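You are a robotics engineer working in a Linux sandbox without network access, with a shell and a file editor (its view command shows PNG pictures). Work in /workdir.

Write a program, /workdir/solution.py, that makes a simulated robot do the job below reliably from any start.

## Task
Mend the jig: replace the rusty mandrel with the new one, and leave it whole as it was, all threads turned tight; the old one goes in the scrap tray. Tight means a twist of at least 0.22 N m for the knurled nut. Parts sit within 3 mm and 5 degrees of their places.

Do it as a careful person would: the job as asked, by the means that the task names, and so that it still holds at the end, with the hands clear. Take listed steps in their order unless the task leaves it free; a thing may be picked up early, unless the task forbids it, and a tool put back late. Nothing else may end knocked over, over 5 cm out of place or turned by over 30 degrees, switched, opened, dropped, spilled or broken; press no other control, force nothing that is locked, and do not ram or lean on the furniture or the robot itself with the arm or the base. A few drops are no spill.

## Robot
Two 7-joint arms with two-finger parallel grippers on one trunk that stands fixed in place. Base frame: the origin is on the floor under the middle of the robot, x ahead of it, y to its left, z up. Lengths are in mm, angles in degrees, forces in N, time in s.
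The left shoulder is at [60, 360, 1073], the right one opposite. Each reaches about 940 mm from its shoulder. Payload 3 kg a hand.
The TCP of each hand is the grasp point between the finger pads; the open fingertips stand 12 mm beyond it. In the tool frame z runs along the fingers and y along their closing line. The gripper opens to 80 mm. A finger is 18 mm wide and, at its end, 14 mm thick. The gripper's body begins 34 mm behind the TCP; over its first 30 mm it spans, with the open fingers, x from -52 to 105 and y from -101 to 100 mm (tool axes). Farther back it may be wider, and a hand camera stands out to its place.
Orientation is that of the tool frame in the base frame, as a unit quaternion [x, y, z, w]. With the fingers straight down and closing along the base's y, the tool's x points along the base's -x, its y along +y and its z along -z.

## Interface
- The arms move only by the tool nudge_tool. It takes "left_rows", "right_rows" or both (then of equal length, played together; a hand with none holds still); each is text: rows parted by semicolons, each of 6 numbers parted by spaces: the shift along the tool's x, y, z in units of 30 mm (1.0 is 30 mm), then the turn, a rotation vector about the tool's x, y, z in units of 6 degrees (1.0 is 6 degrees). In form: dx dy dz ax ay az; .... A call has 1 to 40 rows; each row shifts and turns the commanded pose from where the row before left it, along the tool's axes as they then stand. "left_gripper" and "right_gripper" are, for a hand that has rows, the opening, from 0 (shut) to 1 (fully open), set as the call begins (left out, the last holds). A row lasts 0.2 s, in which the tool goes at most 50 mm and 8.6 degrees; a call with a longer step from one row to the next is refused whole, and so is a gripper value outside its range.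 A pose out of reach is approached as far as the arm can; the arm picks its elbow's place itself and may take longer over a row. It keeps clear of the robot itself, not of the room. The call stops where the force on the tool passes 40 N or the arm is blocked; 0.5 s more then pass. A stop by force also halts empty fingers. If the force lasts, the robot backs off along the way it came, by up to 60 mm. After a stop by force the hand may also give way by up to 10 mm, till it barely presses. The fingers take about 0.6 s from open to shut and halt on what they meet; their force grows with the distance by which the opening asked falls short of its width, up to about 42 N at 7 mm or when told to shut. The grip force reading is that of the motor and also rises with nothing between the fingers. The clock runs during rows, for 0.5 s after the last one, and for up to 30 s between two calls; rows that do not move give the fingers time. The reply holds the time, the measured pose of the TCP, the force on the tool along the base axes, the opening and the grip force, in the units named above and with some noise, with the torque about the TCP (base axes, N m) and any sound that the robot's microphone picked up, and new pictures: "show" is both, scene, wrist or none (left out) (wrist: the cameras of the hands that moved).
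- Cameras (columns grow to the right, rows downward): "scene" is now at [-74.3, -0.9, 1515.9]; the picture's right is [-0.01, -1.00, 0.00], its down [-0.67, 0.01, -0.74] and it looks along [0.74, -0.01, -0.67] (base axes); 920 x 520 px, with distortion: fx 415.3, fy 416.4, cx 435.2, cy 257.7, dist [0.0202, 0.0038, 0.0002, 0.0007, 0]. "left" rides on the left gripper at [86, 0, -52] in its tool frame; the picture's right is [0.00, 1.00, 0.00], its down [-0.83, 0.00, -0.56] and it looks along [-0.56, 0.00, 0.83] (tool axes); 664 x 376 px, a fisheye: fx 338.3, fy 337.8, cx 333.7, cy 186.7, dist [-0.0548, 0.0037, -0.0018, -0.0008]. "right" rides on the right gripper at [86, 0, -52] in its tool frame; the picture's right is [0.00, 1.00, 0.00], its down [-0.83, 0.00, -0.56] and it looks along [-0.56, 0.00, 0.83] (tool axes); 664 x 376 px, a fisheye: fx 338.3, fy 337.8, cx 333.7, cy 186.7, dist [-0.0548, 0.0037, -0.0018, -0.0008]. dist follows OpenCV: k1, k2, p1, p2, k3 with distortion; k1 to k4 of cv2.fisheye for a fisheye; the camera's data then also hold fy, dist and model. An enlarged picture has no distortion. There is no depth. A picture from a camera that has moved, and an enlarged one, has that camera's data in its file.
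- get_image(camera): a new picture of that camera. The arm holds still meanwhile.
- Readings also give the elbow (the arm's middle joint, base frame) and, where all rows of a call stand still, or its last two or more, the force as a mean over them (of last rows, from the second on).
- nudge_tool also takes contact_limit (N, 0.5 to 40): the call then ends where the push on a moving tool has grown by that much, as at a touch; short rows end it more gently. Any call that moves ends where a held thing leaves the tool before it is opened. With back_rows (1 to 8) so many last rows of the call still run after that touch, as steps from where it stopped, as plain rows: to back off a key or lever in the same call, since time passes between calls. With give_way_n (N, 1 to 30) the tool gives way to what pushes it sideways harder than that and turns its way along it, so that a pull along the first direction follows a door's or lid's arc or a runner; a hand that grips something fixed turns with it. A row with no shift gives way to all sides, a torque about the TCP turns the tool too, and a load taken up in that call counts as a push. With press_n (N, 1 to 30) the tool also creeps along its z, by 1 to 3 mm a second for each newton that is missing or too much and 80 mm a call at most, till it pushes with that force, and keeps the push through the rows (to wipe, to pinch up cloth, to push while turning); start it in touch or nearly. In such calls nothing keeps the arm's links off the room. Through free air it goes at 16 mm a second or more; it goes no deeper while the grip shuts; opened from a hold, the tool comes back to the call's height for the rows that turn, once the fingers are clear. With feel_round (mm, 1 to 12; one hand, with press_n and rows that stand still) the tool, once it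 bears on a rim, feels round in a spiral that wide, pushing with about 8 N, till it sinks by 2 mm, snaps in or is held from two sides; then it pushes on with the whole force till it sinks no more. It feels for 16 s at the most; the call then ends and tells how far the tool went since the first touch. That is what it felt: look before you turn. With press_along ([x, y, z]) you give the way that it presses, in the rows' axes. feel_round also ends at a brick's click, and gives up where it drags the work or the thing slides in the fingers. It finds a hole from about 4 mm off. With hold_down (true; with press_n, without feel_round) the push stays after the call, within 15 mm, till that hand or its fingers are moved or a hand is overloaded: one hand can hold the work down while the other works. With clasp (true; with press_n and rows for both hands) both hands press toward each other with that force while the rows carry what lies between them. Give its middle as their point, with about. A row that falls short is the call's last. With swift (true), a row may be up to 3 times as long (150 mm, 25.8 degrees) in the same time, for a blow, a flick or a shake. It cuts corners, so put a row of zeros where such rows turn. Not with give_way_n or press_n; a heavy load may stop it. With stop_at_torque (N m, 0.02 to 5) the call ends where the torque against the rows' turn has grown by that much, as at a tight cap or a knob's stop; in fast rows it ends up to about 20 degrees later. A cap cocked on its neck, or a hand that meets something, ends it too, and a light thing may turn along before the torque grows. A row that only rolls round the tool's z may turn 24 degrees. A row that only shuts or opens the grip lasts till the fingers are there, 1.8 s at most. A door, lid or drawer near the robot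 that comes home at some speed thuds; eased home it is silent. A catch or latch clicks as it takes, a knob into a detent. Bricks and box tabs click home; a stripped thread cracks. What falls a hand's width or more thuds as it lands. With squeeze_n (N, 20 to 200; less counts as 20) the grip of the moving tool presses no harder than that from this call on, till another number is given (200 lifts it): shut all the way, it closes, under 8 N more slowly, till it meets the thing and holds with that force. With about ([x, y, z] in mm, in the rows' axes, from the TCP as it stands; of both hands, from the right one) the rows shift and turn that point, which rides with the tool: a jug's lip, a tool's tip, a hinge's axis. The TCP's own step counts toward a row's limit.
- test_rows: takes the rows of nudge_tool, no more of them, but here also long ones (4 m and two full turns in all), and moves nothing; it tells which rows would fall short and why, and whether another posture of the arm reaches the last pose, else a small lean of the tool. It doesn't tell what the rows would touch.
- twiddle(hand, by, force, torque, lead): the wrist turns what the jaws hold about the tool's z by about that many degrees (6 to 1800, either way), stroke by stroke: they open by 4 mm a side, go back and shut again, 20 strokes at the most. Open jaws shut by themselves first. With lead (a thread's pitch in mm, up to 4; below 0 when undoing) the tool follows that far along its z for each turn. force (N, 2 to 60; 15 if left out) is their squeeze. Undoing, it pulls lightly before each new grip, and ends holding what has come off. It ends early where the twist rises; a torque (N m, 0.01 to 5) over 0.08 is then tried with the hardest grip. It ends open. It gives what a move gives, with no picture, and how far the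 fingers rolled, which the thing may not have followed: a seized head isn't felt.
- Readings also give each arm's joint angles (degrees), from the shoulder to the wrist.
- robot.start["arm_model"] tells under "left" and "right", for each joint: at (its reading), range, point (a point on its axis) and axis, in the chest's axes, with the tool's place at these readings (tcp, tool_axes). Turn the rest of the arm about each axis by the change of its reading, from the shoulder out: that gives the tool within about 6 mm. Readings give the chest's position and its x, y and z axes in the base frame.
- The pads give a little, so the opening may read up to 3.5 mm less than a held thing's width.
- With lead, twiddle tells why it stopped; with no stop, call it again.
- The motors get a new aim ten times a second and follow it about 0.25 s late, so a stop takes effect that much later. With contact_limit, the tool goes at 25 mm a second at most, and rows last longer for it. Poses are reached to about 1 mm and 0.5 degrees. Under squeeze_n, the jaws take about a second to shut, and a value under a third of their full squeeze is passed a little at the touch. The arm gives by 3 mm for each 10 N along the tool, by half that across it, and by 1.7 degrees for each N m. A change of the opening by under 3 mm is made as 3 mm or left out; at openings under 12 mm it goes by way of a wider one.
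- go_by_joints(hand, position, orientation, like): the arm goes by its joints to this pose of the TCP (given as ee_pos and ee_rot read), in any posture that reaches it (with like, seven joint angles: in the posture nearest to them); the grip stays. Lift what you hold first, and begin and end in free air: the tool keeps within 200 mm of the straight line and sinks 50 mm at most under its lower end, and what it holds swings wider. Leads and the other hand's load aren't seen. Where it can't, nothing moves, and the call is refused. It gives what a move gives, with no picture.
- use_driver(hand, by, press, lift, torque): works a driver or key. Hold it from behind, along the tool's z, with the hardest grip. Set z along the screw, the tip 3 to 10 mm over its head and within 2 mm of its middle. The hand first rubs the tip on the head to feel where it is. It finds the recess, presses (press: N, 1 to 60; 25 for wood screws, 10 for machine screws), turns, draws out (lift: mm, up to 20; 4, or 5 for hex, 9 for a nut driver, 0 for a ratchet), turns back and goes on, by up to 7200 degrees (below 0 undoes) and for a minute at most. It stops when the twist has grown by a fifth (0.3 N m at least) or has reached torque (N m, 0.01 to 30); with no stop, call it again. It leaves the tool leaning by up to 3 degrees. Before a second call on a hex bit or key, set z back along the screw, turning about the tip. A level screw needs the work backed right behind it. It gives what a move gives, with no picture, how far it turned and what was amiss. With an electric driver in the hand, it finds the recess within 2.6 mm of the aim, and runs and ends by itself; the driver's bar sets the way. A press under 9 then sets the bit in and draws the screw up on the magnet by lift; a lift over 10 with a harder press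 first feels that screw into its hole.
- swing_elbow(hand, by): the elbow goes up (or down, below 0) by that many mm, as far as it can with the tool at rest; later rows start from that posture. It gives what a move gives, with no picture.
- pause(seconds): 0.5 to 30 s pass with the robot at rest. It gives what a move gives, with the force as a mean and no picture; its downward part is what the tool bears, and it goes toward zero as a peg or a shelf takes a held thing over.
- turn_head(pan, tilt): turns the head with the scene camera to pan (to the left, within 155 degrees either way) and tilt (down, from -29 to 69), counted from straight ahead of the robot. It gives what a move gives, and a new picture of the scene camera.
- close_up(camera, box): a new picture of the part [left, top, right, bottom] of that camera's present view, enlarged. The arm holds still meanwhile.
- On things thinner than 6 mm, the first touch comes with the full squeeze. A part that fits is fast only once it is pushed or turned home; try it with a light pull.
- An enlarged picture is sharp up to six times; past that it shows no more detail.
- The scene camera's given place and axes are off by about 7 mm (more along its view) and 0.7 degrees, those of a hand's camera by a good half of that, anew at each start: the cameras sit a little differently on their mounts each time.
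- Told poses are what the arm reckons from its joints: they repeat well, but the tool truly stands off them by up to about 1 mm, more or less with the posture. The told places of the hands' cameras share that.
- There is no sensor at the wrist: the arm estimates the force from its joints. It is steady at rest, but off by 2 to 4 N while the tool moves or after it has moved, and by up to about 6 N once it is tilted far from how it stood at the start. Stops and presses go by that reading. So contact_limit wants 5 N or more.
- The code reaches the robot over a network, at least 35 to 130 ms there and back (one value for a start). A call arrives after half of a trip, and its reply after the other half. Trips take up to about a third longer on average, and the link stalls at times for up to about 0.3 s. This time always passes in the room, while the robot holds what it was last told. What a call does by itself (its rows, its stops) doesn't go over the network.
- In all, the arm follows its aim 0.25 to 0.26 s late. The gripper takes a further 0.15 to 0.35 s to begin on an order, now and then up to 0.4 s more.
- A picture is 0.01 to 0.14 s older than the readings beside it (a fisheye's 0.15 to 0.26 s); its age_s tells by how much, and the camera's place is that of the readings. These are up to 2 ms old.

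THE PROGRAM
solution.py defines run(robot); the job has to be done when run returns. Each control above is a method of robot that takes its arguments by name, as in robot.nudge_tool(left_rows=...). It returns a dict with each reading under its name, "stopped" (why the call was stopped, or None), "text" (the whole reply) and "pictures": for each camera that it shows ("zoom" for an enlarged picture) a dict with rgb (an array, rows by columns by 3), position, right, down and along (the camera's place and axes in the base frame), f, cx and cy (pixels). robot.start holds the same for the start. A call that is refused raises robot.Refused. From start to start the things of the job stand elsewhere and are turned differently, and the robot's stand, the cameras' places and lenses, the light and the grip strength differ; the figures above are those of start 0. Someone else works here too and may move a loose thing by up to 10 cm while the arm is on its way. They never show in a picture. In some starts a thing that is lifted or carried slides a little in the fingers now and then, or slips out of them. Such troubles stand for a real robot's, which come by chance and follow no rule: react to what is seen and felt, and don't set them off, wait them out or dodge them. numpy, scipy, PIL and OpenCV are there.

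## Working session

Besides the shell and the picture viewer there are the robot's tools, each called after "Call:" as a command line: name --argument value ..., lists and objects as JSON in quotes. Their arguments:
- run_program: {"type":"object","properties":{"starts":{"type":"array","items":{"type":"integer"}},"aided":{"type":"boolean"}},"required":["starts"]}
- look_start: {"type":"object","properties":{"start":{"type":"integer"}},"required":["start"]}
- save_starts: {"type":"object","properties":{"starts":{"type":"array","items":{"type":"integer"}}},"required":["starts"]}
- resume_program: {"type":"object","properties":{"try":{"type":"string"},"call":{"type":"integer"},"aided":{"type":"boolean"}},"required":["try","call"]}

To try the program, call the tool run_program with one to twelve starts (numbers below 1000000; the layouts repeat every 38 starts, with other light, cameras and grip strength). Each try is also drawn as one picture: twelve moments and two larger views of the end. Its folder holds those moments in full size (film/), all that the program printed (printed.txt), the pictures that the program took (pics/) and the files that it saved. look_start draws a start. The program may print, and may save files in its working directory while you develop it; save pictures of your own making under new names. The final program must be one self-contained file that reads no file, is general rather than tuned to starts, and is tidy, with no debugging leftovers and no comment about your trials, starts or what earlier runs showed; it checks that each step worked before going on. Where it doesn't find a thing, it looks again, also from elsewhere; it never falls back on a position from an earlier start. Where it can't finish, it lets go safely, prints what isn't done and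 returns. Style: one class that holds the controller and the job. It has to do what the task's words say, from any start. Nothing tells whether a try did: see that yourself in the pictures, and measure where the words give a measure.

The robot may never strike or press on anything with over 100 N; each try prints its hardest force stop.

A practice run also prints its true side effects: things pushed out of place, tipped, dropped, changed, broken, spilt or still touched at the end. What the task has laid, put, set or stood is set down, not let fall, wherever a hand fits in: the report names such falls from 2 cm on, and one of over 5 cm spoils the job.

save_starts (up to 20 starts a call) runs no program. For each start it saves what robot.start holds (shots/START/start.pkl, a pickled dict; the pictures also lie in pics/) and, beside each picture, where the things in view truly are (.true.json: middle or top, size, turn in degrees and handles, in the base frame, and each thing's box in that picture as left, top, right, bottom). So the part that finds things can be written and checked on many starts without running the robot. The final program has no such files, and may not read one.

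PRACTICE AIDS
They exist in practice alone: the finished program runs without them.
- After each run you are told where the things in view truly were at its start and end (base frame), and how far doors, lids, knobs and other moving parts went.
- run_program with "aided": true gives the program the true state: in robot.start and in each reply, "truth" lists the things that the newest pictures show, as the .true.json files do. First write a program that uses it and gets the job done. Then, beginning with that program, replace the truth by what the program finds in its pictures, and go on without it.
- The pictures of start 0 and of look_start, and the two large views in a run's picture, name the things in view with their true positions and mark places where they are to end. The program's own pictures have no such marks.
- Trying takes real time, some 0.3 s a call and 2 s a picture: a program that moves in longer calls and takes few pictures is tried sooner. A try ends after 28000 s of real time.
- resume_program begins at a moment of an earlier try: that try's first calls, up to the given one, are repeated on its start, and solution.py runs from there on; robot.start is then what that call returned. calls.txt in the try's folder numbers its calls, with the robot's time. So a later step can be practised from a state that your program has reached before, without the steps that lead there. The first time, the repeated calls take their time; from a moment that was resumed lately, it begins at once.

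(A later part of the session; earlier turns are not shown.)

```bash
cd /workdir; python3 -c "
import json,pickle
for s in range(38):
    T={}
    for c in ['scene','left','right']:
        for t in json.load(open(f'shots/{s}/pics/000_{c}.true.json'))['things']:
            if 'centre' in t: T[t['name']]=t
    d=pickle.load(open(f'shots/{s}/start.pkl','rb'))
    print(s,d['left_ee_pos'],d['right_ee_pos'],d['head pan, tilt'],d['chest position'])
    for n in sorted(T): t=T[n];print('    ',n,t['centre'],t['size'],t['yaw'],t['foot_top_z'])
"
```

```text
0 [535.5, 210.6, 1002.7] [558.2, -254.6, 1038.5] [-0.6, 42.0] [-0.1, 0.0, 1073.1]
     knurled nut [785.0, -30.0, 764.0] [35.0, 35.0, 16.0] -90.0 [756.0, 772.0]
     mandrel holder [830.0, -185.0, 735.0] [70.0, 120.0, 30.0] -68.0 [720.0, 750.0]
     new mandrel [802.0, -197.0, 798.0] [18.0, 18.0, 132.0] -68.0 [732.0, 864.0]
     paper rest [785.0, -30.0, 782.0] [128.0, 40.0, 12.0] -90.0 [776.0, 788.0]
     rusty mandrel [785.0, -30.0, 810.0] [18.0, 18.0, 132.0] -90.0 [744.0, 876.0]
     scrap tray [795.0, 173.0, 735.0] [100.0, 190.0, 30.0] -55.0 [720.0, 750.0]
1 [549.7, 230.8, 1093.3] [604.2, -310.4, 1060.8] [4.5, 44.0] [0.0, -0.1, 1073.2]
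     knurled nut [735.0, -30.0, 764.0] [35.0, 35.0, 16.0] -90.0 [756.0, 772.0]
     mandrel holder [686.0, -232.0, 735.0] [70.0, 120.0, 30.0] -112.0 [720.0, 750.0]
     new mandrel [659.0, -221.0, 798.0] [18.0, 18.0, 132.0] -112.0 [732.0, 864.0]
     paper rest [735.0, -30.0, 782.0] [128.0, 40.0, 12.0] -90.0 [776.0, 788.0]
     rusty mandrel [735.0, -30.0, 810.0] [18.0, 18.0, 132.0] -90.0 [744.0, 876.0]
     scrap tray [748.0, 158.0, 735.0] [100.0, 190.0, 30.0] -74.0 [720.0, 750.0]
2 [489.4, 238.1, 1051.7] [516.2, -192.7, 1029.2] [8.5, 44.6] [-0.2, -0.1, 1073.0]
     knurled nut [735.0, -30.0, 764.0] [35.0, 35.0, 16.0] -90.0 [756.0, 772.0]
     mandrel holder [685.0, -165.0, 735.0] [70.0, 120.0, 30.0] -95.0 [720.0, 750.0]
     new mandrel [655.0, -162.0, 798.0] [18.0, 18.0, 132.0] -95.0 [732.0, 864.0]
     paper rest [735.0, -30.0, 782.0] [128.0, 40.0, 12.0] -90.0 [776.0, 788.0]
     rusty mandrel [735.0, -30.0, 810.0] [18.0, 18.0, 132.0] -90.0 [744.0, 876.0]
     scrap tray [767.0, 250.0, 735.0] [100.0, 190.0, 30.0] -88.0 [720.0, 750.0]
3 [589.6, 200.1, 1047.9] [559.8, -221.2, 1011.3] [4.0, 42.8] [0.0, 0.2, 1073.0]
     knurled nut [735.0, -30.0, 764.0] [35.0, 35.0, 16.0] -90.0 [756.0, 772.0]
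     mandrel holder [723.0, -210.0, 735.0] [70.0, 120.0, 30.0] -99.0 [720.0, 750.0]
     new mandrel [693.0, -205.0, 798.0] [18.0, 18.0, 132.0] -99.0 [732.0, 864.0]
     paper rest [735.0, -30.0, 782.0] [128.0, 40.0, 12.0] -90.0 [776.0, 788.0]
     rusty mandrel [735.0, -30.0, 810.0] [18.0, 18.0, 132.0] -90.0 [744.0, 876.0]
     scrap tray [723.0, 214.0, 735.0] [100.0, 190.0, 30.0] -86.0 [720.0, 750.0]
4 [618.4, 228.3, 1051.4] [536.1, -278.5, 1063.3] [-3.6, 40.7] [-0.1, -0.0, 1072.9]
     catch tray [745.0, 485.0, 731.0] [55.0, 50.0, 22.0] -90.0 [720.0, 742.0]
     knurled nut [735.0, -80.0, 764.0] [35.0, 35.0, 16.0] -90.0 [756.0, 772.0]
     new mandrel [820.0, -338.0, 798.0] [18.0, 18.0, 132.0] -53.0 [732.0, 864.0]
     paper rest [735.0, -80.0, 782.0] [128.0, 40.0, 12.0] -90.0 [776.0, 788.0]
     rusty mandrel [735.0, -80.0, 810.0] [18.0, 18.0, 132.0] -90.0 [744.0, 876.0]
     scrap tray [823.0, 93.0, 735.0] [100.0, 190.0, 30.0] -97.0 [720.0, 750.0]
     top plate [630.0, 530.0, 732.0] [108.0, 74.0, 25.0] -90.0 [720.0, 745.0]
5 [602.0, 234.2, 1079.9] [473.7, -243.0, 1090.8] [1.0, 42.7] [-0.1, -0.0, 1073.1]
     knurled nut [735.0, -30.0, 764.0] [35.0, 35.0, 16.0] -90.0 [756.0, 772.0]
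     new mandrel [787.0, -203.0, 798.0] [18.0, 18.0, 132.0] -114.0 [732.0, 864.0]
     paper rest [735.0, -30.0, 782.0] [128.0, 40.0, 12.0] -90.0 [776.0, 788.0]
     rusty mandrel [735.0, -30.0, 810.0] [18.0, 18.0, 132.0] -90.0 [744.0, 876.0]
     scrap tray [749.0, 205.0, 735.0] [100.0, 190.0, 30.0] -115.0 [720.0, 750.0]
6 [505.6, 165.5, 1055.4] [630.7, -276.1, 1083.8] [-23.5, 46.0] [0.0, -0.2, 1072.8]
     knurled nut [735.0, -80.0, 764.0] [35.0, 35.0, 16.0] -90.0 [756.0, 772.0]
     mandrel holder [754.0, -278.0, 735.0] [70.0, 120.0, 30.0] -57.0 [720.0, 750.0]
     new mandrel [729.0, -294.0, 798.0] [18.0, 18.0, 132.0] -57.0 [732.0, 864.0]
     paper rest [735.0, -80.0, 782.0] [128.0, 40.0, 12.0] -90.0 [776.0, 788.0]
     rusty mandrel [735.0, -80.0, 810.0] [18.0, 18.0, 132.0] -90.0 [744.0, 876.0]
7 [601.1, 164.8, 1066.5] [566.8, -308.0, 998.1] [-0.9, 44.1] [0.0, -0.1, 1072.9]
     knurled nut [735.0, -30.0, 764.0] [35.0, 35.0, 16.0] -90.0 [756.0, 772.0]
     mandrel holder [696.0, -252.0, 735.0] [70.0, 120.0, 30.0] -51.0 [720.0, 750.0]
     new mandrel [673.0, -271.0, 798.0] [18.0, 18.0, 132.0] -51.0 [732.0, 864.0]
     paper rest [735.0, -30.0, 782.0] [128.0, 40.0, 12.0] -90.0 [776.0, 788.0]
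     rusty mandrel [735.0, -30.0, 810.0] [18.0, 18.0, 132.0] -90.0 [744.0, 876.0]
     scrap tray [691.0, 231.0, 735.0] [100.0, 190.0, 30.0] -90.0 [720.0, 750.0]
8 [623.5, 248.6, 1093.9] [593.1, -286.5, 1051.4] [8.7, 45.0] [0.1, -0.2, 1073.1]
     knurled nut [785.0, -30.0, 764.0] [35.0, 35.0, 16.0] -90.0 [756.0, 772.0]
     mandrel holder [710.0, -201.0, 735.0] [70.0, 120.0, 30.0] -114.0 [720.0, 750.0]
     new mandrel [682.0, -188.0, 798.0] [18.0, 18.0, 132.0] -114.0 [732.0, 864.0]
     paper rest [785.0, -30.0, 782.0] [128.0, 40.0, 12.0] -90.0 [776.0, 788.0]
     rusty mandrel [785.0, -30.0, 810.0] [18.0, 18.0, 132.0] -90.0 [744.0, 876.0]
     scrap tray [789.0, 259.0, 735.0] [100.0, 190.0, 30.0] -124.0 [720.0, 750.0]
9 [501.1, 143.8, 1012.3] [602.3, -332.8, 1040.8] [2.1, 40.2] [-0.1, 0.1, 1072.9]
     knurled nut [785.0, -80.0, 764.0] [35.0, 35.0, 16.0] -90.0 [756.0, 772.0]
     mandrel holder [824.0, -218.0, 735.0] [70.0, 120.0, 30.0] -85.0 [720.0, 750.0]
     new mandrel [794.0, -221.0, 798.0] [18.0, 18.0, 132.0] -85.0 [732.0, 864.0]
     paper rest [785.0, -80.0, 782.0] [128.0, 40.0, 12.0] -90.0 [776.0, 788.0]
     rusty mandrel [785.0, -80.0, 810.0] [18.0, 18.0, 132.0] -90.0 [744.0, 876.0]
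     scrap tray [816.0, 199.0, 735.0] [100.0, 190.0, 30.0] -74.0 [720.0, 750.0]
10 [523.2, 177.5, 1071.8] [465.5, -256.0, 1037.1] [2.3, 43.3] [-0.1, 0.0, 1073.1]
     knurled nut [735.0, -30.0, 764.0] [35.0, 35.0, 16.0] -90.0 [756.0, 772.0]
     mandrel holder [783.0, -254.0, 735.0] [70.0, 120.0, 30.0] -69.0 [720.0, 750.0]
     new mandrel [755.0, -264.0, 798.0] [18.0, 18.0, 132.0] -69.0 [732.0, 864.0]
     paper rest [735.0, -30.0, 782.0] [128.0, 40.0, 12.0] -90.0 [776.0, 788.0]
     rusty mandrel [735.0, -30.0, 810.0] [18.0, 18.0, 132.0] -90.0 [744.0, 876.0]
     scrap tray [712.0, 172.0, 735.0] [100.0, 190.0, 30.0] -117.0 [720.0, 750.0]
11 [614.1, 272.2, 1088.8] [613.1, -307.3, 1005.2] [-2.7, 45.1] [-0.1, -0.1, 1073.0]
     knurled nut [735.0, -30.0, 764.0] [35.0, 35.0, 16.0] -90.0 [756.0, 772.0]
     mandrel holder [731.0, -242.0, 735.0] [70.0, 120.0, 30.0] -102.0 [720.0, 750.0]
     new mandrel [702.0, -235.0, 798.0] [18.0, 18.0, 132.0] -102.0 [732.0, 864.0]
     paper rest [735.0, -30.0, 782.0] [128.0, 40.0, 12.0] -90.0 [776.0, 788.0]
     rusty mandrel [735.0, -30.0, 810.0] [18.0, 18.0, 132.0] -90.0 [744.0, 876.0]
     scrap tray [696.0, 241.0, 735.0] [100.0, 190.0, 30.0] -76.0 [720.0, 750.0]
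12 [479.2, 211.5, 1011.3] [595.4, -215.3, 1073.1] [2.5, 42.9] [-0.1, -0.0, 1072.9]
     knurled nut [735.0, -30.0, 764.0] [35.0, 35.0, 16.0] -90.0 [756.0, 772.0]
     mandrel holder [751.0, -259.0, 735.0] [70.0, 120.0, 30.0] -102.0 [720.0, 750.0]
     new mandrel [722.0, -253.0, 798.0] [18.0, 18.0, 132.0] -102.0 [732.0, 864.0]
     paper rest [735.0, -30.0, 782.0] [128.0, 40.0, 12.0] -90.0 [776.0, 788.0]
     rusty mandrel [735.0, -30.0, 810.0] [18.0, 18.0, 132.0] -90.0 [744.0, 876.0]
     scrap tray [801.0, 225.0, 735.0] [100.0, 190.0, 30.0] -122.0 [720.0, 750.0]
13 [508.6, 234.1, 1066.6] [543.4, -219.7, 1095.5] [-5.9, 43.4] [-0.1, -0.1, 1072.9]
     knurled nut [735.0, -30.0, 764.0] [35.0, 35.0, 16.0] -90.0 [756.0, 772.0]
     mandrel holder [782.0, -242.0, 735.0] [70.0, 120.0, 30.0] -107.0 [720.0, 750.0]
     new mandrel [754.0, -233.0, 798.0] [18.0, 18.0, 132.0] -107.0 [732.0, 864.0]
     paper rest [735.0, -30.0, 782.0] [128.0, 40.0, 12.0] -90.0 [776.0, 788.0]
     rusty mandrel [735.0, -30.0, 810.0] [18.0, 18.0, 132.0] -90.0 [744.0, 876.0]
     scrap tray [746.0, 136.0, 735.0] [100.0, 190.0, 30.0] -114.0 [720.0, 750.0]
14 [624.7, 295.6, 1082.2] [530.3, -216.6, 1006.5] [3.6, 43.7] [0.1, -0.1, 1073.1]
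     catch tray [745.0, 535.0, 731.0] [55.0, 50.0, 22.0] -90.0 [720.0, 742.0]
     knurled nut [735.0, -30.0, 764.0] [35.0, 35.0, 16.0] -90.0 [756.0, 772.0]
     mandrel holder [835.0, -215.0, 735.0] [70.0, 120.0, 30.0] -108.0 [720.0, 750.0]
     new mandrel [807.0, -206.0, 798.0] [18.0, 18.0, 132.0] -108.0 [732.0, 864.0]
     paper rest [735.0, -30.0, 782.0] [128.0, 40.0, 12.0] -90.0 [776.0, 788.0]
     rusty mandrel [735.0, -30.0, 810.0] [18.0, 18.0, 132.0] -90.0 [744.0, 876.0]
     scrap tray [669.0, 205.0, 735.0] [100.0, 190.0, 30.0] -105.0 [720.0, 750.0]
15 [463.5, 228.0, 1086.8] [565.4, -309.1, 1094.4] [-1.7, 43.7] [0.1, -0.1, 1072.9]
     knurled nut [735.0, -30.0, 764.0] [35.0, 35.0, 16.0] -90.0 [756.0, 772.0]
     mandrel holder [740.0, -280.0, 735.0] [70.0, 120.0, 30.0] -126.0 [720.0, 750.0]
     new mandrel [715.0, -262.0, 798.0] [18.0, 18.0, 132.0] -126.0 [732.0, 864.0]
     paper rest [735.0, -30.0, 782.0] [128.0, 40.0, 12.0] -90.0 [776.0, 788.0]
     rusty mandrel [735.0, -30.0, 810.0] [18.0, 18.0, 132.0] -90.0 [744.0, 876.0]
     scrap tray [726.0, 267.0, 735.0] [100.0, 190.0, 30.0] -67.0 [720.0, 750.0]
16 [504.1, 145.3, 1057.1] [457.4, -301.5, 1020.4] [-13.2, 44.3] [0.1, 0.0, 1072.9]
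     knurled nut [735.0, -30.0, 764.0] [35.0, 35.0, 16.0] -90.0 [756.0, 772.0]
     new mandrel [808.0, -273.0, 798.0] [18.0, 18.0, 132.0] -73.0 [732.0, 864.0]
     paper rest [735.0, -30.0, 782.0] [128.0, 40.0, 12.0] -90.0 [776.0, 788.0]
     rusty mandrel [735.0, -30.0, 810.0] [18.0, 18.0, 132.0] -90.0 [744.0, 876.0]
     scrap tray [658.0, -165.0, 735.0] [100.0, 190.0, 30.0] -144.0 [720.0, 750.0]
17 [578.4, 282.0, 1011.7] [569.1, -328.9, 1041.3] [2.8, 42.2] [0.0, -0.0, 1073.0]
     catch tray [795.0, 535.0, 731.0] [55.0, 50.0, 22.0] -90.0 [720.0, 742.0]
     knurled nut [785.0, -30.0, 764.0] [35.0, 35.0, 16.0] -90.0 [756.0, 772.0]
     mandrel holder [839.0, -290.0, 735.0] [70.0, 120.0, 30.0] -98.0 [720.0, 750.0]
     new mandrel [809.0, -287.0, 798.0] [18.0, 18.0, 132.0] -98.0 [732.0, 864.0]
     paper rest [785.0, -30.0, 782.0] [128.0, 40.0, 12.0] -90.0 [776.0, 788.0]
     rusty mandrel [785.0, -30.0, 810.0] [18.0, 18.0, 132.0] -90.0 [744.0, 876.0]
     scrap tray [738.0, 261.0, 735.0] [100.0, 190.0, 30.0] -58.0 [720.0, 750.0]
     top plate [680.0, 580.0, 732.0] [108.0, 74.0, 25.0] -90.0 [720.0, 745.0]
18 [595.0, 242.1, 1042.6] [553.9, -336.3, 1040.8] [-8.0, 43.8] [0.1, -0.1, 1073.1]
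     knurled nut [735.0, -30.0, 764.0] [35.0, 35.0, 16.0] -90.0 [756.0, 772.0]
     mandrel holder [635.0, -268.0, 735.0] [70.0, 120.0, 30.0] -121.0 [720.0, 750.0]
     new mandrel [609.0, -252.0, 798.0] [18.0, 18.0, 132.0] -121.0 [732.0, 864.0]
     paper rest [735.0, -30.0, 782.0] [128.0, 40.0, 12.0] -90.0 [776.0, 788.0]
     rusty mandrel [735.0, -30.0, 810.0] [18.0, 18.0, 132.0] -90.0 [744.0, 876.0]
     scrap tray [800.0, 154.0, 735.0] [100.0, 190.0, 30.0] -96.0 [720.0, 750.0]
19 [650.3, 258.0, 1036.1] [597.1, -338.3, 1045.6] [0.7, 41.6] [-0.2, 0.0, 1073.3]
     catch tray [795.0, 535.0, 731.0] [55.0, 50.0, 22.0] -90.0 [720.0, 742.0]
     knurled nut [785.0, -30.0, 764.0] [35.0, 35.0, 16.0] -90.0 [756.0, 772.0]
     mandrel holder [847.0, -223.0, 735.0] [70.0, 120.0, 30.0] -124.0 [720.0, 750.0]
     new mandrel [822.0, -206.0, 798.0] [18.0, 18.0, 132.0] -124.0 [732.0, 864.0]
     paper rest [785.0, -30.0, 782.0] [128.0, 40.0, 12.0] -90.0 [776.0, 788.0]
     rusty mandrel [785.0, -30.0, 810.0] [18.0, 18.0, 132.0] -90.0 [744.0, 876.0]
     scrap tray [809.0, 253.0, 735.0] [100.0, 190.0, 30.0] -75.0 [720.0, 750.0]
     top plate [680.0, 580.0, 732.0] [108.0, 74.0, 25.0] -90.0 [720.0, 745.0]
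20 [605.3, 154.7, 989.5] [454.6, -276.8, 1029.4] [-1.8, 42.9] [0.0, -0.1, 1073.0]
     knurled nut [785.0, -80.0, 764.0] [35.0, 35.0, 16.0] -90.0 [756.0, 772.0]
     mandrel holder [770.0, -353.0, 735.0] [70.0, 120.0, 30.0] -118.0 [720.0, 750.0]
     new mandrel [743.0, -339.0, 798.0] [18.0, 18.0, 132.0] -118.0 [732.0, 864.0]
     paper rest [785.0, -80.0, 782.0] [128.0, 40.0, 12.0] -90.0 [776.0, 788.0]
     rusty mandrel [785.0, -80.0, 810.0] [18.0, 18.0, 132.0] -90.0 [744.0, 876.0]
     scrap tray [796.0, 91.0, 735.0] [100.0, 190.0, 30.0] -116.0 [720.0, 750.0]
21 [566.7, 195.1, 1054.5] [568.2, -209.9, 1057.9] [3.4, 43.7] [-0.1, -0.0, 1072.9]
     knurled nut [735.0, -30.0, 764.0] [35.0, 35.0, 16.0] -90.0 [756.0, 772.0]
     mandrel holder [850.0, -266.0, 735.0] [70.0, 120.0, 30.0] -71.0 [720.0, 750.0]
     new mandrel [821.0, -276.0, 798.0] [18.0, 18.0, 132.0] -71.0 [732.0, 864.0]
     paper rest [735.0, -30.0, 782.0] [128.0, 40.0, 12.0] -90.0 [776.0, 788.0]
     rusty mandrel [735.0, -30.0, 810.0] [18.0, 18.0, 132.0] -90.0 [744.0, 876.0]
     scrap tray [763.0, 164.0, 735.0] [100.0, 190.0, 30.0] -64.0 [720.0, 750.0]
22 [613.9, 244.9, 1047.7] [625.1, -245.6, 1088.1] [-1.2, 43.0] [0.1, -0.1, 1073.0]
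     catch tray [795.0, 485.0, 731.0] [55.0, 50.0, 22.0] -90.0 [720.0, 742.0]
     knurled nut [785.0, -80.0, 764.0] [35.0, 35.0, 16.0] -90.0 [756.0, 772.0]
     mandrel holder [687.0, -208.0, 735.0] [70.0, 120.0, 30.0] -122.0 [720.0, 750.0]
     new mandrel [661.0, -192.0, 798.0] [18.0, 18.0, 132.0] -122.0 [732.0, 864.0]
     paper rest [785.0, -80.0, 782.0] [128.0, 40.0, 12.0] -90.0 [776.0, 788.0]
     rusty mandrel [785.0, -80.0, 810.0] [18.0, 18.0, 132.0] -90.0 [744.0, 876.0]
     scrap tray [758.0, 209.0, 735.0] [100.0, 190.0, 30.0] -77.0 [720.0, 750.0]
     top plate [680.0, 530.0, 732.0] [108.0, 74.0, 25.0] -90.0 [720.0, 745.0]
23 [519.8, 121.9, 1028.2] [514.1, -259.0, 1052.9] [-6.8, 43.9] [0.0, -0.1, 1072.9]
     knurled nut [735.0, -80.0, 764.0] [35.0, 35.0, 16.0] -90.0 [756.0, 772.0]
     mandrel holder [639.0, -258.0, 735.0] [70.0, 120.0, 30.0] -58.0 [720.0, 750.0]
     new mandrel [613.0, -274.0, 798.0] [18.0, 18.0, 132.0] -58.0 [732.0, 864.0]
     paper rest [735.0, -80.0, 782.0] [128.0, 40.0, 12.0] -90.0 [776.0, 788.0]
     rusty mandrel [735.0, -80.0, 810.0] [18.0, 18.0, 132.0] -90.0 [744.0, 876.0]
     scrap tray [705.0, 73.0, 735.0] [100.0, 190.0, 30.0] -94.0 [720.0, 750.0]
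24 [491.0, 232.7, 1033.9] [582.0, -229.9, 1016.1] [1.0, 41.0] [-0.1, 0.1, 1073.2]
     knurled nut [735.0, -30.0, 764.0] [35.0, 35.0, 16.0] -90.0 [756.0, 772.0]
     mandrel holder [767.0, -265.0, 735.0] [70.0, 120.0, 30.0] -122.0 [720.0, 750.0]
     new mandrel [741.0, -249.0, 798.0] [18.0, 18.0, 132.0] -122.0 [732.0, 864.0]
     paper rest [735.0, -30.0, 782.0] [128.0, 40.0, 12.0] -90.0 [776.0, 788.0]
     rusty mandrel [735.0, -30.0, 810.0] [18.0, 18.0, 132.0] -90.0 [744.0, 876.0]
25 [499.0, 255.8, 996.2] [577.1, -264.0, 1090.1] [1.6, 42.8] [0.2, 0.1, 1073.0]
     knurled nut [735.0, -30.0, 764.0] [35.0, 35.0, 16.0] -90.0 [756.0, 772.0]
     mandrel holder [799.0, -219.0, 735.0] [70.0, 120.0, 30.0] -110.0 [720.0, 750.0]
     new mandrel [771.0, -209.0, 798.0] [18.0, 18.0, 132.0] -110.0 [732.0, 864.0]
     paper rest [735.0, -30.0, 782.0] [128.0, 40.0, 12.0] -90.0 [776.0, 788.0]
     rusty mandrel [735.0, -30.0, 810.0] [18.0, 18.0, 132.0] -90.0 [744.0, 876.0]
     scrap tray [696.0, 222.0, 735.0] [100.0, 190.0, 30.0] -97.0 [720.0, 750.0]
     top plate [630.0, 580.0, 732.0] [108.0, 74.0, 25.0] -90.0 [720.0, 745.0]
26 [469.6, 237.6, 1082.3] [528.2, -249.3, 1068.8] [5.4, 45.6] [0.0, -0.0, 1072.9]
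     knurled nut [735.0, -30.0, 764.0] [35.0, 35.0, 16.0] -90.0 [756.0, 772.0]
     mandrel holder [637.0, -266.0, 735.0] [70.0, 120.0, 30.0] -100.0 [720.0, 750.0]
     new mandrel [607.0, -261.0, 798.0] [18.0, 18.0, 132.0] -100.0 [732.0, 864.0]
     paper rest [735.0, -30.0, 782.0] [128.0, 40.0, 12.0] -90.0 [776.0, 788.0]
     rusty mandrel [735.0, -30.0, 810.0] [18.0, 18.0, 132.0] -90.0 [744.0, 876.0]
27 [504.2, 158.4, 1082.6] [511.5, -306.1, 1047.4] [2.2, 42.9] [-0.1, 0.0, 1073.0]
     knurled nut [735.0, -30.0, 764.0] [35.0, 35.0, 16.0] -90.0 [756.0, 772.0]
     mandrel holder [701.0, -262.0, 735.0] [70.0, 120.0, 30.0] -95.0 [720.0, 750.0]
     new mandrel [671.0, -259.0, 798.0] [18.0, 18.0, 132.0] -95.0 [732.0, 864.0]
     paper rest [735.0, -30.0, 782.0] [128.0, 40.0, 12.0] -90.0 [776.0, 788.0]
     rusty mandrel [735.0, -30.0, 810.0] [18.0, 18.0, 132.0] -90.0 [744.0, 876.0]
     scrap tray [721.0, 205.0, 735.0] [100.0, 190.0, 30.0] -56.0 [720.0, 750.0]
28 [547.9, 228.8, 998.6] [544.1, -338.8, 1048.9] [1.7, 40.1] [-0.1, -0.0, 1073.1]
     catch tray [795.0, 485.0, 731.0] [55.0, 50.0, 22.0] -90.0 [720.0, 742.0]
     knurled nut [785.0, -80.0, 764.0] [35.0, 35.0, 16.0] -90.0 [756.0, 772.0]
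     mandrel holder [848.0, -288.0, 735.0] [70.0, 120.0, 30.0] -109.0 [720.0, 750.0]
     new mandrel [819.0, -278.0, 798.0] [18.0, 18.0, 132.0] -109.0 [732.0, 864.0]
     paper rest [785.0, -80.0, 782.0] [128.0, 40.0, 12.0] -90.0 [776.0, 788.0]
     rusty mandrel [785.0, -80.0, 810.0] [18.0, 18.0, 132.0] -90.0 [744.0, 876.0]
     scrap tray [813.0, 213.0, 735.0] [100.0, 190.0, 30.0] -90.0 [720.0, 750.0]
     top plate [680.0, 530.0, 732.0] [108.0, 74.0, 25.0] -90.0 [720.0, 745.0]
29 [579.1, 209.9, 1036.0] [549.4, -309.6, 1016.9] [1.6, 42.0] [0.1, 0.0, 1073.0]
     knurled nut [785.0, -80.0, 764.0] [35.0, 35.0, 16.0] -90.0 [756.0, 772.0]
     mandrel holder [817.0, -322.0, 735.0] [70.0, 120.0, 30.0] -107.0 [720.0, 750.0]
     new mandrel [789.0, -314.0, 798.0] [18.0, 18.0, 132.0] -107.0 [732.0, 864.0]
     paper rest [785.0, -80.0, 782.0] [128.0, 40.0, 12.0] -90.0 [776.0, 788.0]
     rusty mandrel [785.0, -80.0, 810.0] [18.0, 18.0, 132.0] -90.0 [744.0, 876.0]
     scrap tray [756.0, 193.0, 735.0] [100.0, 190.0, 30.0] -80.0 [720.0, 750.0]
30 [683.6, 147.8, 1002.4] [519.9, -335.7, 1044.1] [0.1, 41.7] [-0.1, -0.1, 1072.9]
     catch tray [795.0, 485.0, 731.0] [55.0, 50.0, 22.0] -90.0 [720.0, 742.0]
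     knurled nut [785.0, -80.0, 764.0] [35.0, 35.0, 16.0] -90.0 [756.0, 772.0]
     mandrel holder [729.0, -241.0, 735.0] [70.0, 120.0, 30.0] -73.0 [720.0, 750.0]
     new mandrel [701.0, -250.0, 798.0] [18.0, 18.0, 132.0] -73.0 [732.0, 864.0]
     paper rest [785.0, -80.0, 782.0] [128.0, 40.0, 12.0] -90.0 [776.0, 788.0]
     rusty mandrel [785.0, -80.0, 810.0] [18.0, 18.0, 132.0] -90.0 [744.0, 876.0]
     scrap tray [755.0, 166.0, 735.0] [100.0, 190.0, 30.0] -58.0 [720.0, 750.0]
31 [633.4, 173.2, 1090.7] [488.4, -194.5, 1018.0] [-5.6, 46.1] [-0.1, -0.1, 1073.1]
     knurled nut [735.0, -30.0, 764.0] [35.0, 35.0, 16.0] -90.0 [756.0, 772.0]
     mandrel holder [685.0, -243.0, 735.0] [70.0, 120.0, 30.0] -99.0 [720.0, 750.0]
     new mandrel [656.0, -238.0, 798.0] [18.0, 18.0, 132.0] -99.0 [732.0, 864.0]
     paper rest [735.0, -30.0, 782.0] [128.0, 40.0, 12.0] -90.0 [776.0, 788.0]
     rusty mandrel [735.0, -30.0, 810.0] [18.0, 18.0, 132.0] -90.0 [744.0, 876.0]
     scrap tray [760.0, 203.0, 735.0] [100.0, 190.0, 30.0] -115.0 [720.0, 750.0]
32 [605.1, 180.3, 1073.1] [604.4, -260.3, 987.9] [3.8, 43.0] [-0.0, 0.0, 1073.0]
     knurled nut [735.0, -80.0, 764.0] [35.0, 35.0, 16.0] -90.0 [756.0, 772.0]
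     mandrel holder [813.0, -241.0, 735.0] [70.0, 120.0, 30.0] -83.0 [720.0, 750.0]
     new mandrel [784.0, -245.0, 798.0] [18.0, 18.0, 132.0] -83.0 [732.0, 864.0]
     paper rest [735.0, -80.0, 782.0] [128.0, 40.0, 12.0] -90.0 [776.0, 788.0]
     rusty mandrel [735.0, -80.0, 810.0] [18.0, 18.0, 132.0] -90.0 [744.0, 876.0]
     scrap tray [763.0, 158.0, 735.0] [100.0, 190.0, 30.0] -78.0 [720.0, 750.0]
33 [604.0, 187.0, 1008.5] [512.3, -242.5, 1081.7] [3.2, 43.9] [0.0, -0.2, 1072.9]
     knurled nut [735.0, -30.0, 764.0] [35.0, 35.0, 16.0] -90.0 [756.0, 772.0]
     mandrel holder [652.0, -194.0, 735.0] [70.0, 120.0, 30.0] -104.0 [720.0, 750.0]
     new mandrel [623.0, -187.0, 798.0] [18.0, 18.0, 132.0] -104.0 [732.0, 864.0]
     paper rest [735.0, -30.0, 782.0] [128.0, 40.0, 12.0] -90.0 [776.0, 788.0]
     rusty mandrel [735.0, -30.0, 810.0] [18.0, 18.0, 132.0] -90.0 [744.0, 876.0]
     scrap tray [718.0, 256.0, 735.0] [100.0, 190.0, 30.0] -70.0 [720.0, 750.0]
34 [624.0, 248.0, 1012.7] [583.6, -309.6, 1092.7] [-0.1, 40.2] [0.0, 0.1, 1072.9]
     catch tray [745.0, 485.0, 731.0] [55.0, 50.0, 22.0] -90.0 [720.0, 742.0]
     knurled nut [735.0, -80.0, 764.0] [35.0, 35.0, 16.0] -90.0 [756.0, 772.0]
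     mandrel holder [791.0, -303.0, 735.0] [70.0, 120.0, 30.0] -121.0 [720.0, 750.0]
     new mandrel [765.0, -288.0, 798.0] [18.0, 18.0, 132.0] -121.0 [732.0, 864.0]
     paper rest [735.0, -80.0, 782.0] [128.0, 40.0, 12.0] -90.0 [776.0, 788.0]
     rusty mandrel [735.0, -80.0, 810.0] [18.0, 18.0, 132.0] -90.0 [744.0, 876.0]
     scrap tray [846.0, 176.0, 735.0] [100.0, 190.0, 30.0] -100.0 [720.0, 750.0]
     top plate [630.0, 530.0, 732.0] [108.0, 74.0, 25.0] -90.0 [720.0, 745.0]
35 [531.1, 150.9, 1056.6] [509.1, -325.4, 1038.8] [1.8, 43.0] [0.1, 0.1, 1073.0]
     knurled nut [785.0, -80.0, 764.0] [35.0, 35.0, 16.0] -90.0 [756.0, 772.0]
     mandrel holder [718.0, -313.0, 735.0] [70.0, 120.0, 30.0] -124.0 [720.0, 750.0]
     new mandrel [693.0, -296.0, 798.0] [18.0, 18.0, 132.0] -124.0 [732.0, 864.0]
     paper rest [785.0, -80.0, 782.0] [128.0, 40.0, 12.0] -90.0 [776.0, 788.0]
     rusty mandrel [785.0, -80.0, 810.0] [18.0, 18.0, 132.0] -90.0 [744.0, 876.0]
     scrap tray [747.0, 154.0, 735.0] [100.0, 190.0, 30.0] -74.0 [720.0, 750.0]
36 [581.6, 242.9, 1056.4] [528.2, -239.7, 1052.6] [0.9, 42.6] [-0.1, -0.0, 1073.1]
     knurled nut [785.0, -80.0, 764.0] [35.0, 35.0, 16.0] -90.0 [756.0, 772.0]
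     mandrel holder [779.0, -290.0, 735.0] [70.0, 120.0, 30.0] -101.0 [720.0, 750.0]
     new mandrel [750.0, -284.0, 798.0] [18.0, 18.0, 132.0] -101.0 [732.0, 864.0]
     paper rest [785.0, -80.0, 782.0] [128.0, 40.0, 12.0] -90.0 [776.0, 788.0]
     rusty mandrel [785.0, -80.0, 810.0] [18.0, 18.0, 132.0] -90.0 [744.0, 876.0]
     scrap tray [800.0, 170.0, 735.0] [100.0, 190.0, 30.0] -73.0 [720.0, 750.0]
37 [565.3, 218.5, 1001.2] [423.1, -298.9, 1050.3] [-8.3, 43.6] [0.1, -0.1, 1073.1]
     catch tray [745.0, 485.0, 731.0] [55.0, 50.0, 22.0] -90.0 [720.0, 742.0]
     knurled nut [735.0, -80.0, 764.0] [35.0, 35.0, 16.0] -90.0 [756.0, 772.0]
     mandrel holder [731.0, -305.0, 735.0] [70.0, 120.0, 30.0] -101.0 [720.0, 750.0]
     new mandrel [702.0, -300.0, 798.0] [18.0, 18.0, 132.0] -101.0 [732.0, 864.0]
     paper rest [735.0, -80.0, 782.0] [128.0, 40.0, 12.0] -90.0 [776.0, 788.0]
     rusty mandrel [735.0, -80.0, 810.0] [18.0, 18.0, 132.0] -90.0 [744.0, 876.0]
     scrap tray [731.0, 100.0, 735.0] [100.0, 190.0, 30.0] -102.0 [720.0, 750.0]
     top plate [630.0, 530.0, 732.0] [108.0, 74.0, 25.0] -90.0 [720.0, 745.0]
```

```bash
cd /workdir; mkdir -p dev; cat > dev/montage.py <<'E'
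import sys,cv2,numpy as np
def montage(ims,cols,out):
    h=max(i.shape[0] for i in ims);w=max(i.shape[1] for i in ims)
    rows=(len(ims)+cols-1)//cols
    M=np.zeros((rows*h,cols*w,3),np.uint8)
    for k,i in enumerate(ims):
        M[k//cols*h:k//cols*h+i.shape[0],k%cols*w:k%cols*w+i.shape[1]]=i
    cv2.imwrite(out,M)
if __name__=='__main__':
    out=sys.argv[1];cols=int(sys.argv[2]);sc=float(sys.argv[3])
    ims=[]
    for f in sys.argv[4:]:
        i=cv2.resize(cv2.imread(f),None,fx=sc,fy=sc,interpolation=cv2.INTER_AREA if sc<1 else cv2.INTER_CUBIC)
        cv2.putText(i,f[-28:],(3,12),0,0.4,(0,255,255),1)
        ims.append(i)
    montage(ims,cols,out)
E
python3 - <<'E'
import sys;sys.path.insert(0,'dev')
from montage import *
import pickle
ims=[]
for s in range(38):
    d=pickle.load(open(f'shots/{s}/start.pkl','rb'))
    i=d['pictures']['scene']['rgb'][:,:,::-1].copy()
    i=i[80:380,180:700].copy()
    cv2.putText(i,str(s),(3,20),0,0.7,(0,0,255),2)
    ims.append(i)
montage(ims[:20],4,'dev/m1.png');montage(ims[20:],4,'dev/m2.png')
E
cat > solution.py <<'E'
import cv2
def run(robot):
    for name,box in dict(sheet=[325,105,470,230],jig=[405,205,475,275],hold=[465,205,535,275]).items():
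        r=robot.close_up(camera='scene',box=box)
        p=r['pictures']['zoom'];print({k:(v if k!='rgb' else v.shape) for k,v in p.items()}); print(r['text'])
    r=robot.close_up(camera='right',box=[410,170,560,320])
    p=r['pictures']['zoom'];print({k:(v if k!='rgb' else v.shape) for k,v in p.items()}); print(r['text'])
E
```

```text
(no output)
```

View /workdir/dev/m1.png

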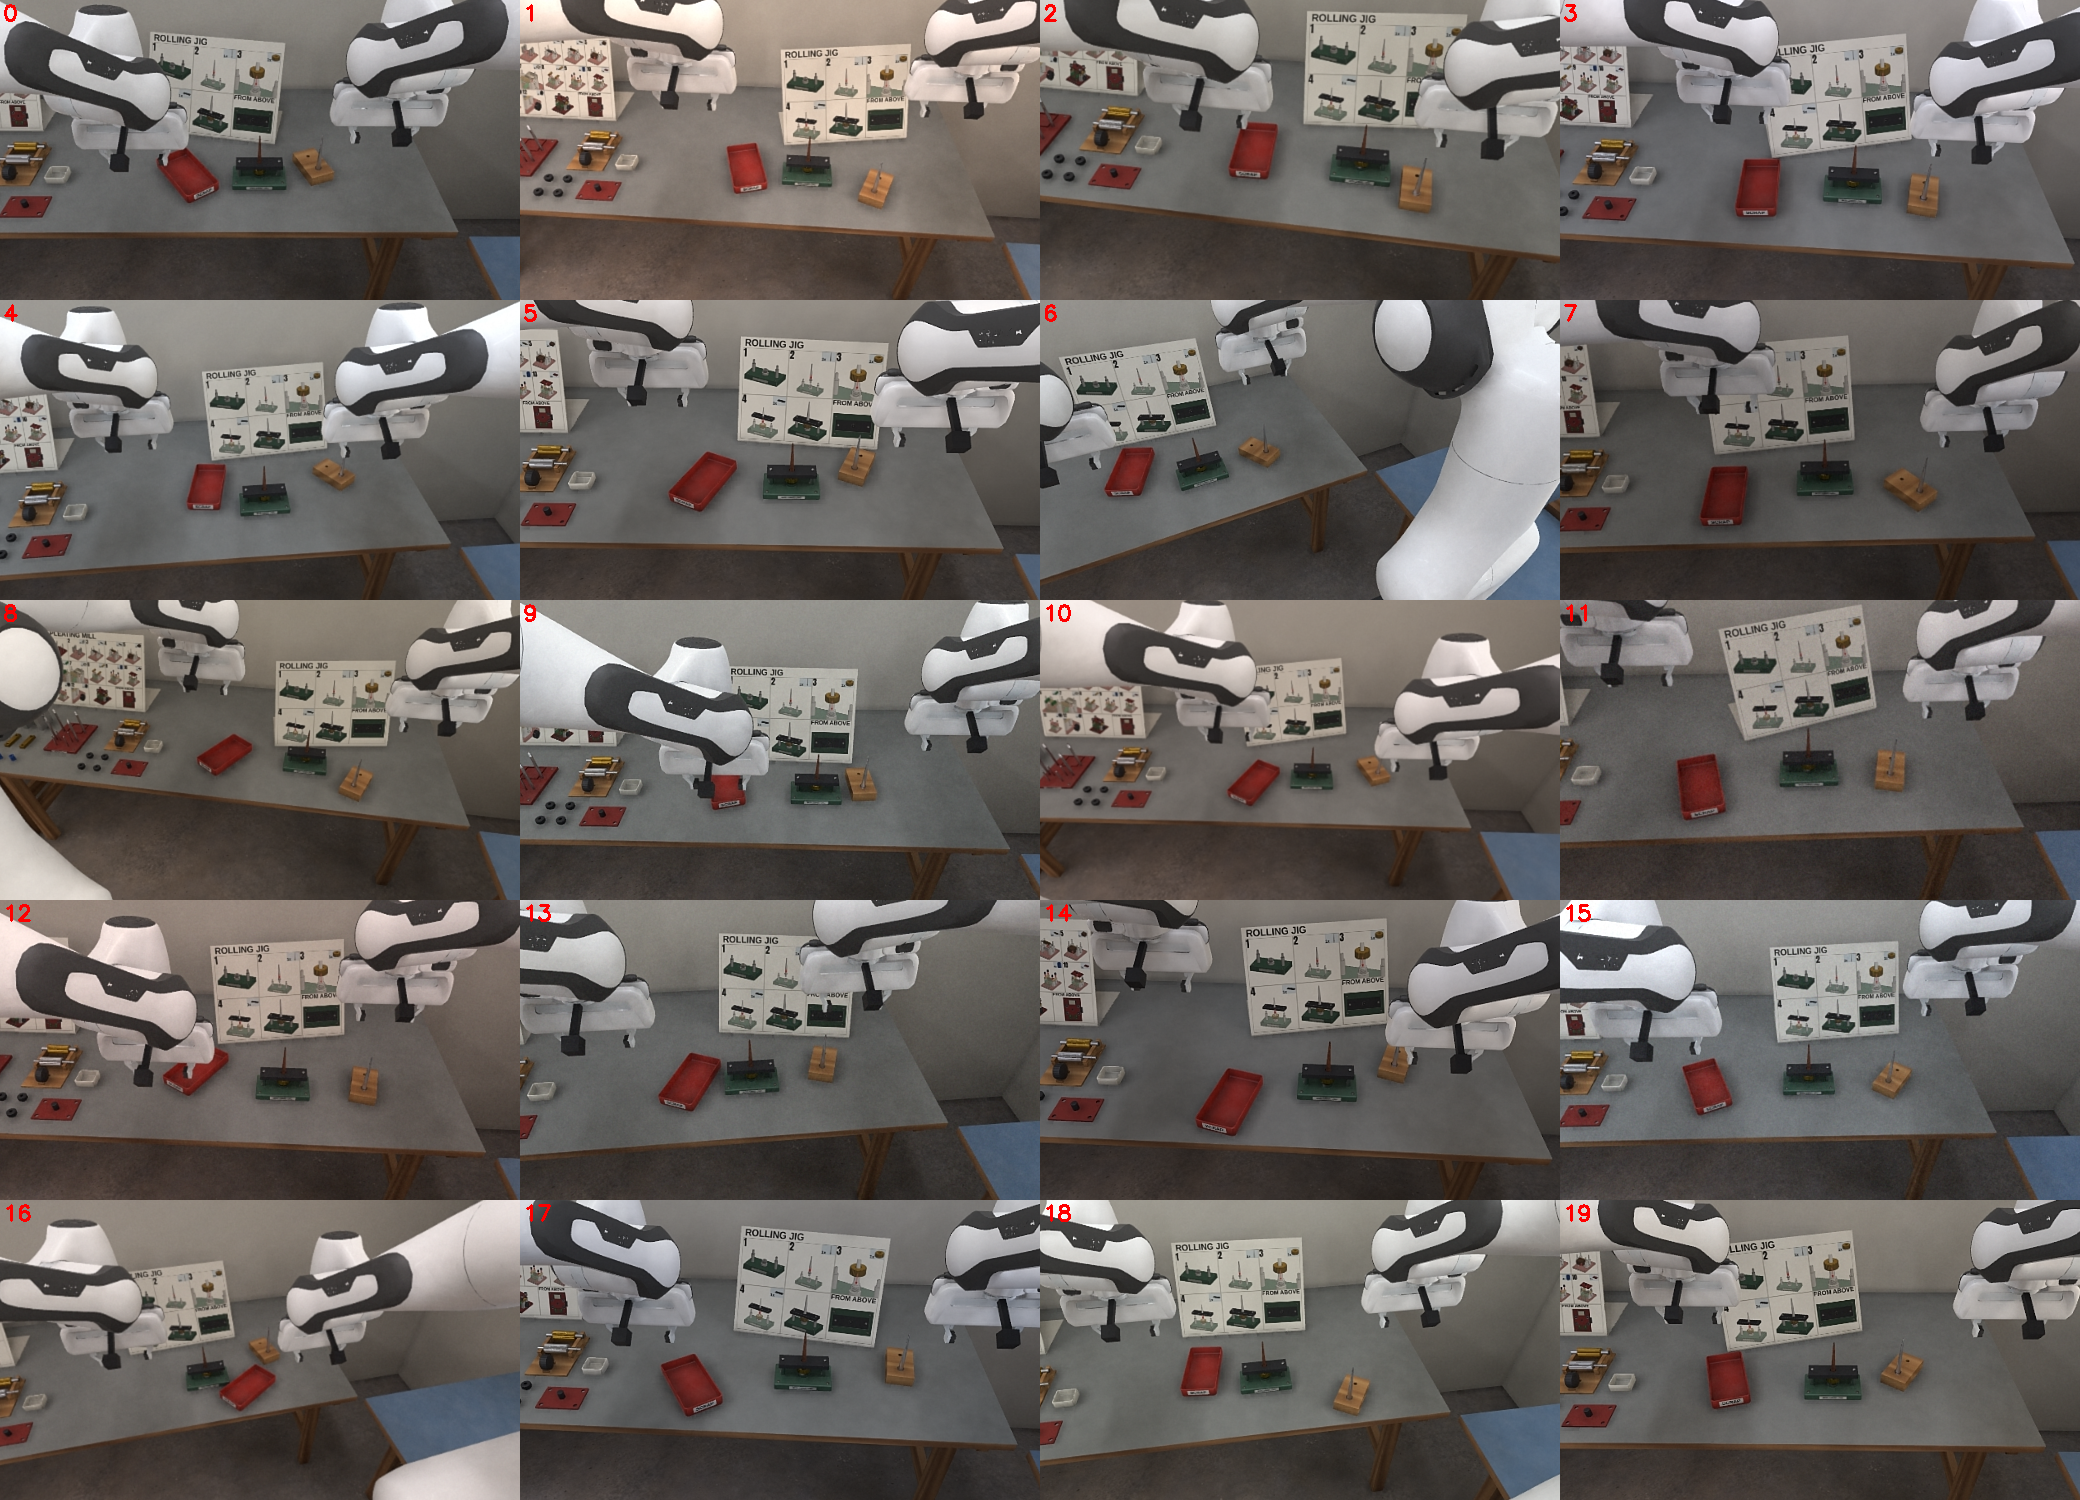

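Call:
run_program --starts '[0]' --aided true

```text
start 0: the program ran to its end; ended at 1 s after 4 calls; force stops 0; side effects: none; picture: runs/003_start0/film.png
truly, at the start (base frame, mm): new mandrel middle [802.0, -197.0, 798.0], turned -68.0 degrees; paper rest middle [785.0, -30.0, 782.0], turned -90.0 degrees; knurled nut middle [785.0, -30.0, 764.0], turned -90.0 degrees; rusty mandrel middle [785.0, -30.0, 810.0], turned -90.0 degrees; scrap tray top [795.0, 173.0, 724.0], turned -55.0 degrees; scrap tray middle [795.0, 173.0, 735.0], turned -55.0 degrees; mandrel holder middle [830.0, -185.0, 735.0], turned -68.0 degrees
truly, at the end (base frame, mm): new mandrel middle [802.0, -197.0, 798.0], turned -68.0 degrees; paper rest middle [785.0, -30.0, 782.0], turned -90.0 degrees; knurled nut middle [785.0, -30.0, 764.0], turned -90.0 degrees; rusty mandrel middle [785.0, -30.0, 810.0], turned -90.0 degrees; scrap tray top [795.0, 173.0, 724.0], turned -55.0 degrees; scrap tray middle [795.0, 173.0, 735.0], turned -55.0 degrees; mandrel holder middle [830.0, -185.0, 735.0], turned -68.0 degrees
{'position': array([-7.4300e+01, -9.0000e-01,  1.5159e+03]), 'right': array([-0.0096, -1.    ,  0.    ]), 'down': array([-0.6694,  0.0064, -0.7429]), 'along': array([ 0.7428, -0.0071, -0.6694]), 'f': 1728.5, 'cx': 616.6, 'cy': 632.2, 'age_s': 0.021, 'rgb': (518, 920, 3)}
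4.16 times; it has an f, cx and cy of its own
{'position': array([-7.4300e+01, -9.0000e-01,  1.5159e+03]), 'right': array([-0.0096, -1.    ,  0.    ]), 'down': array([-0.6694,  0.0064, -0.7429]), 'along': array([ 0.7428, -0.0071, -0.6694]), 'f': 3081.0, 'cx': 424.2, 'cy': 389.7, 'age_s': 0.024, 'rgb': (518, 920, 3)}
7.42 times; it has an f, cx and cy of its own
{'position': array([-7.4300e+01, -9.0000e-01,  1.5159e+03]), 'right': array([-0.0096, -1.    ,  0.    ]), 'down': array([-0.6694,  0.0064, -0.7429]), 'along': array([ 0.7428, -0.0072, -0.6694]), 'f': 3081.0, 'cx': -20.1, 'cy': 389.7, 'age_s': 0.05, 'rgb': (518, 920, 3)}
7.42 times; it has an f, cx and cy of its own
{'position': array([ 471.8, -255.1, 1090.4]), 'right': array([ 2.2e-03,  1.0e+00, -4.0e-04]), 'down': array([ 0.8278, -0.0016,  0.561 ]), 'along': array([ 0.561 , -0.0015, -0.8278]), 'f': 999.5, 'cx': -230.1, 'cy': 98.5, 'age_s': 0.23, 'rgb': (664, 664, 3)}
2.95 times; it has an f, cx and cy of its own
```

```bash
cd /workdir; ls -R runs/003_start0; cat runs/003_start0/calls.txt; python3 dev/montage.py dev/m.png 2 1 runs/003_start0/pics/00[1-4]*.png
```

```text
runs/003_start0:
calls.txt
film
film.png
pics
printed.txt
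solution.py

runs/003_start0/film:
00_0s.png
01_0s.png
02_0s.png
03_0s.png
04_0s.png
05_0s.png
06_1s.png
07_1s.png
08_1s.png
09_1s.png
10_1s.png
11_1s.png

runs/003_start0/pics:
000_left.json
000_left.png
000_right.json
000_right.png
000_scene.json
000_scene.png
001_zoom.json
001_zoom.png
002_zoom.json
002_zoom.png
003_zoom.json
003_zoom.png
004_zoom.json
004_zoom.png
1 0.1 s close_up
2 0.3 s close_up
3 0.4 s close_up
4 0.6 s close_up
```

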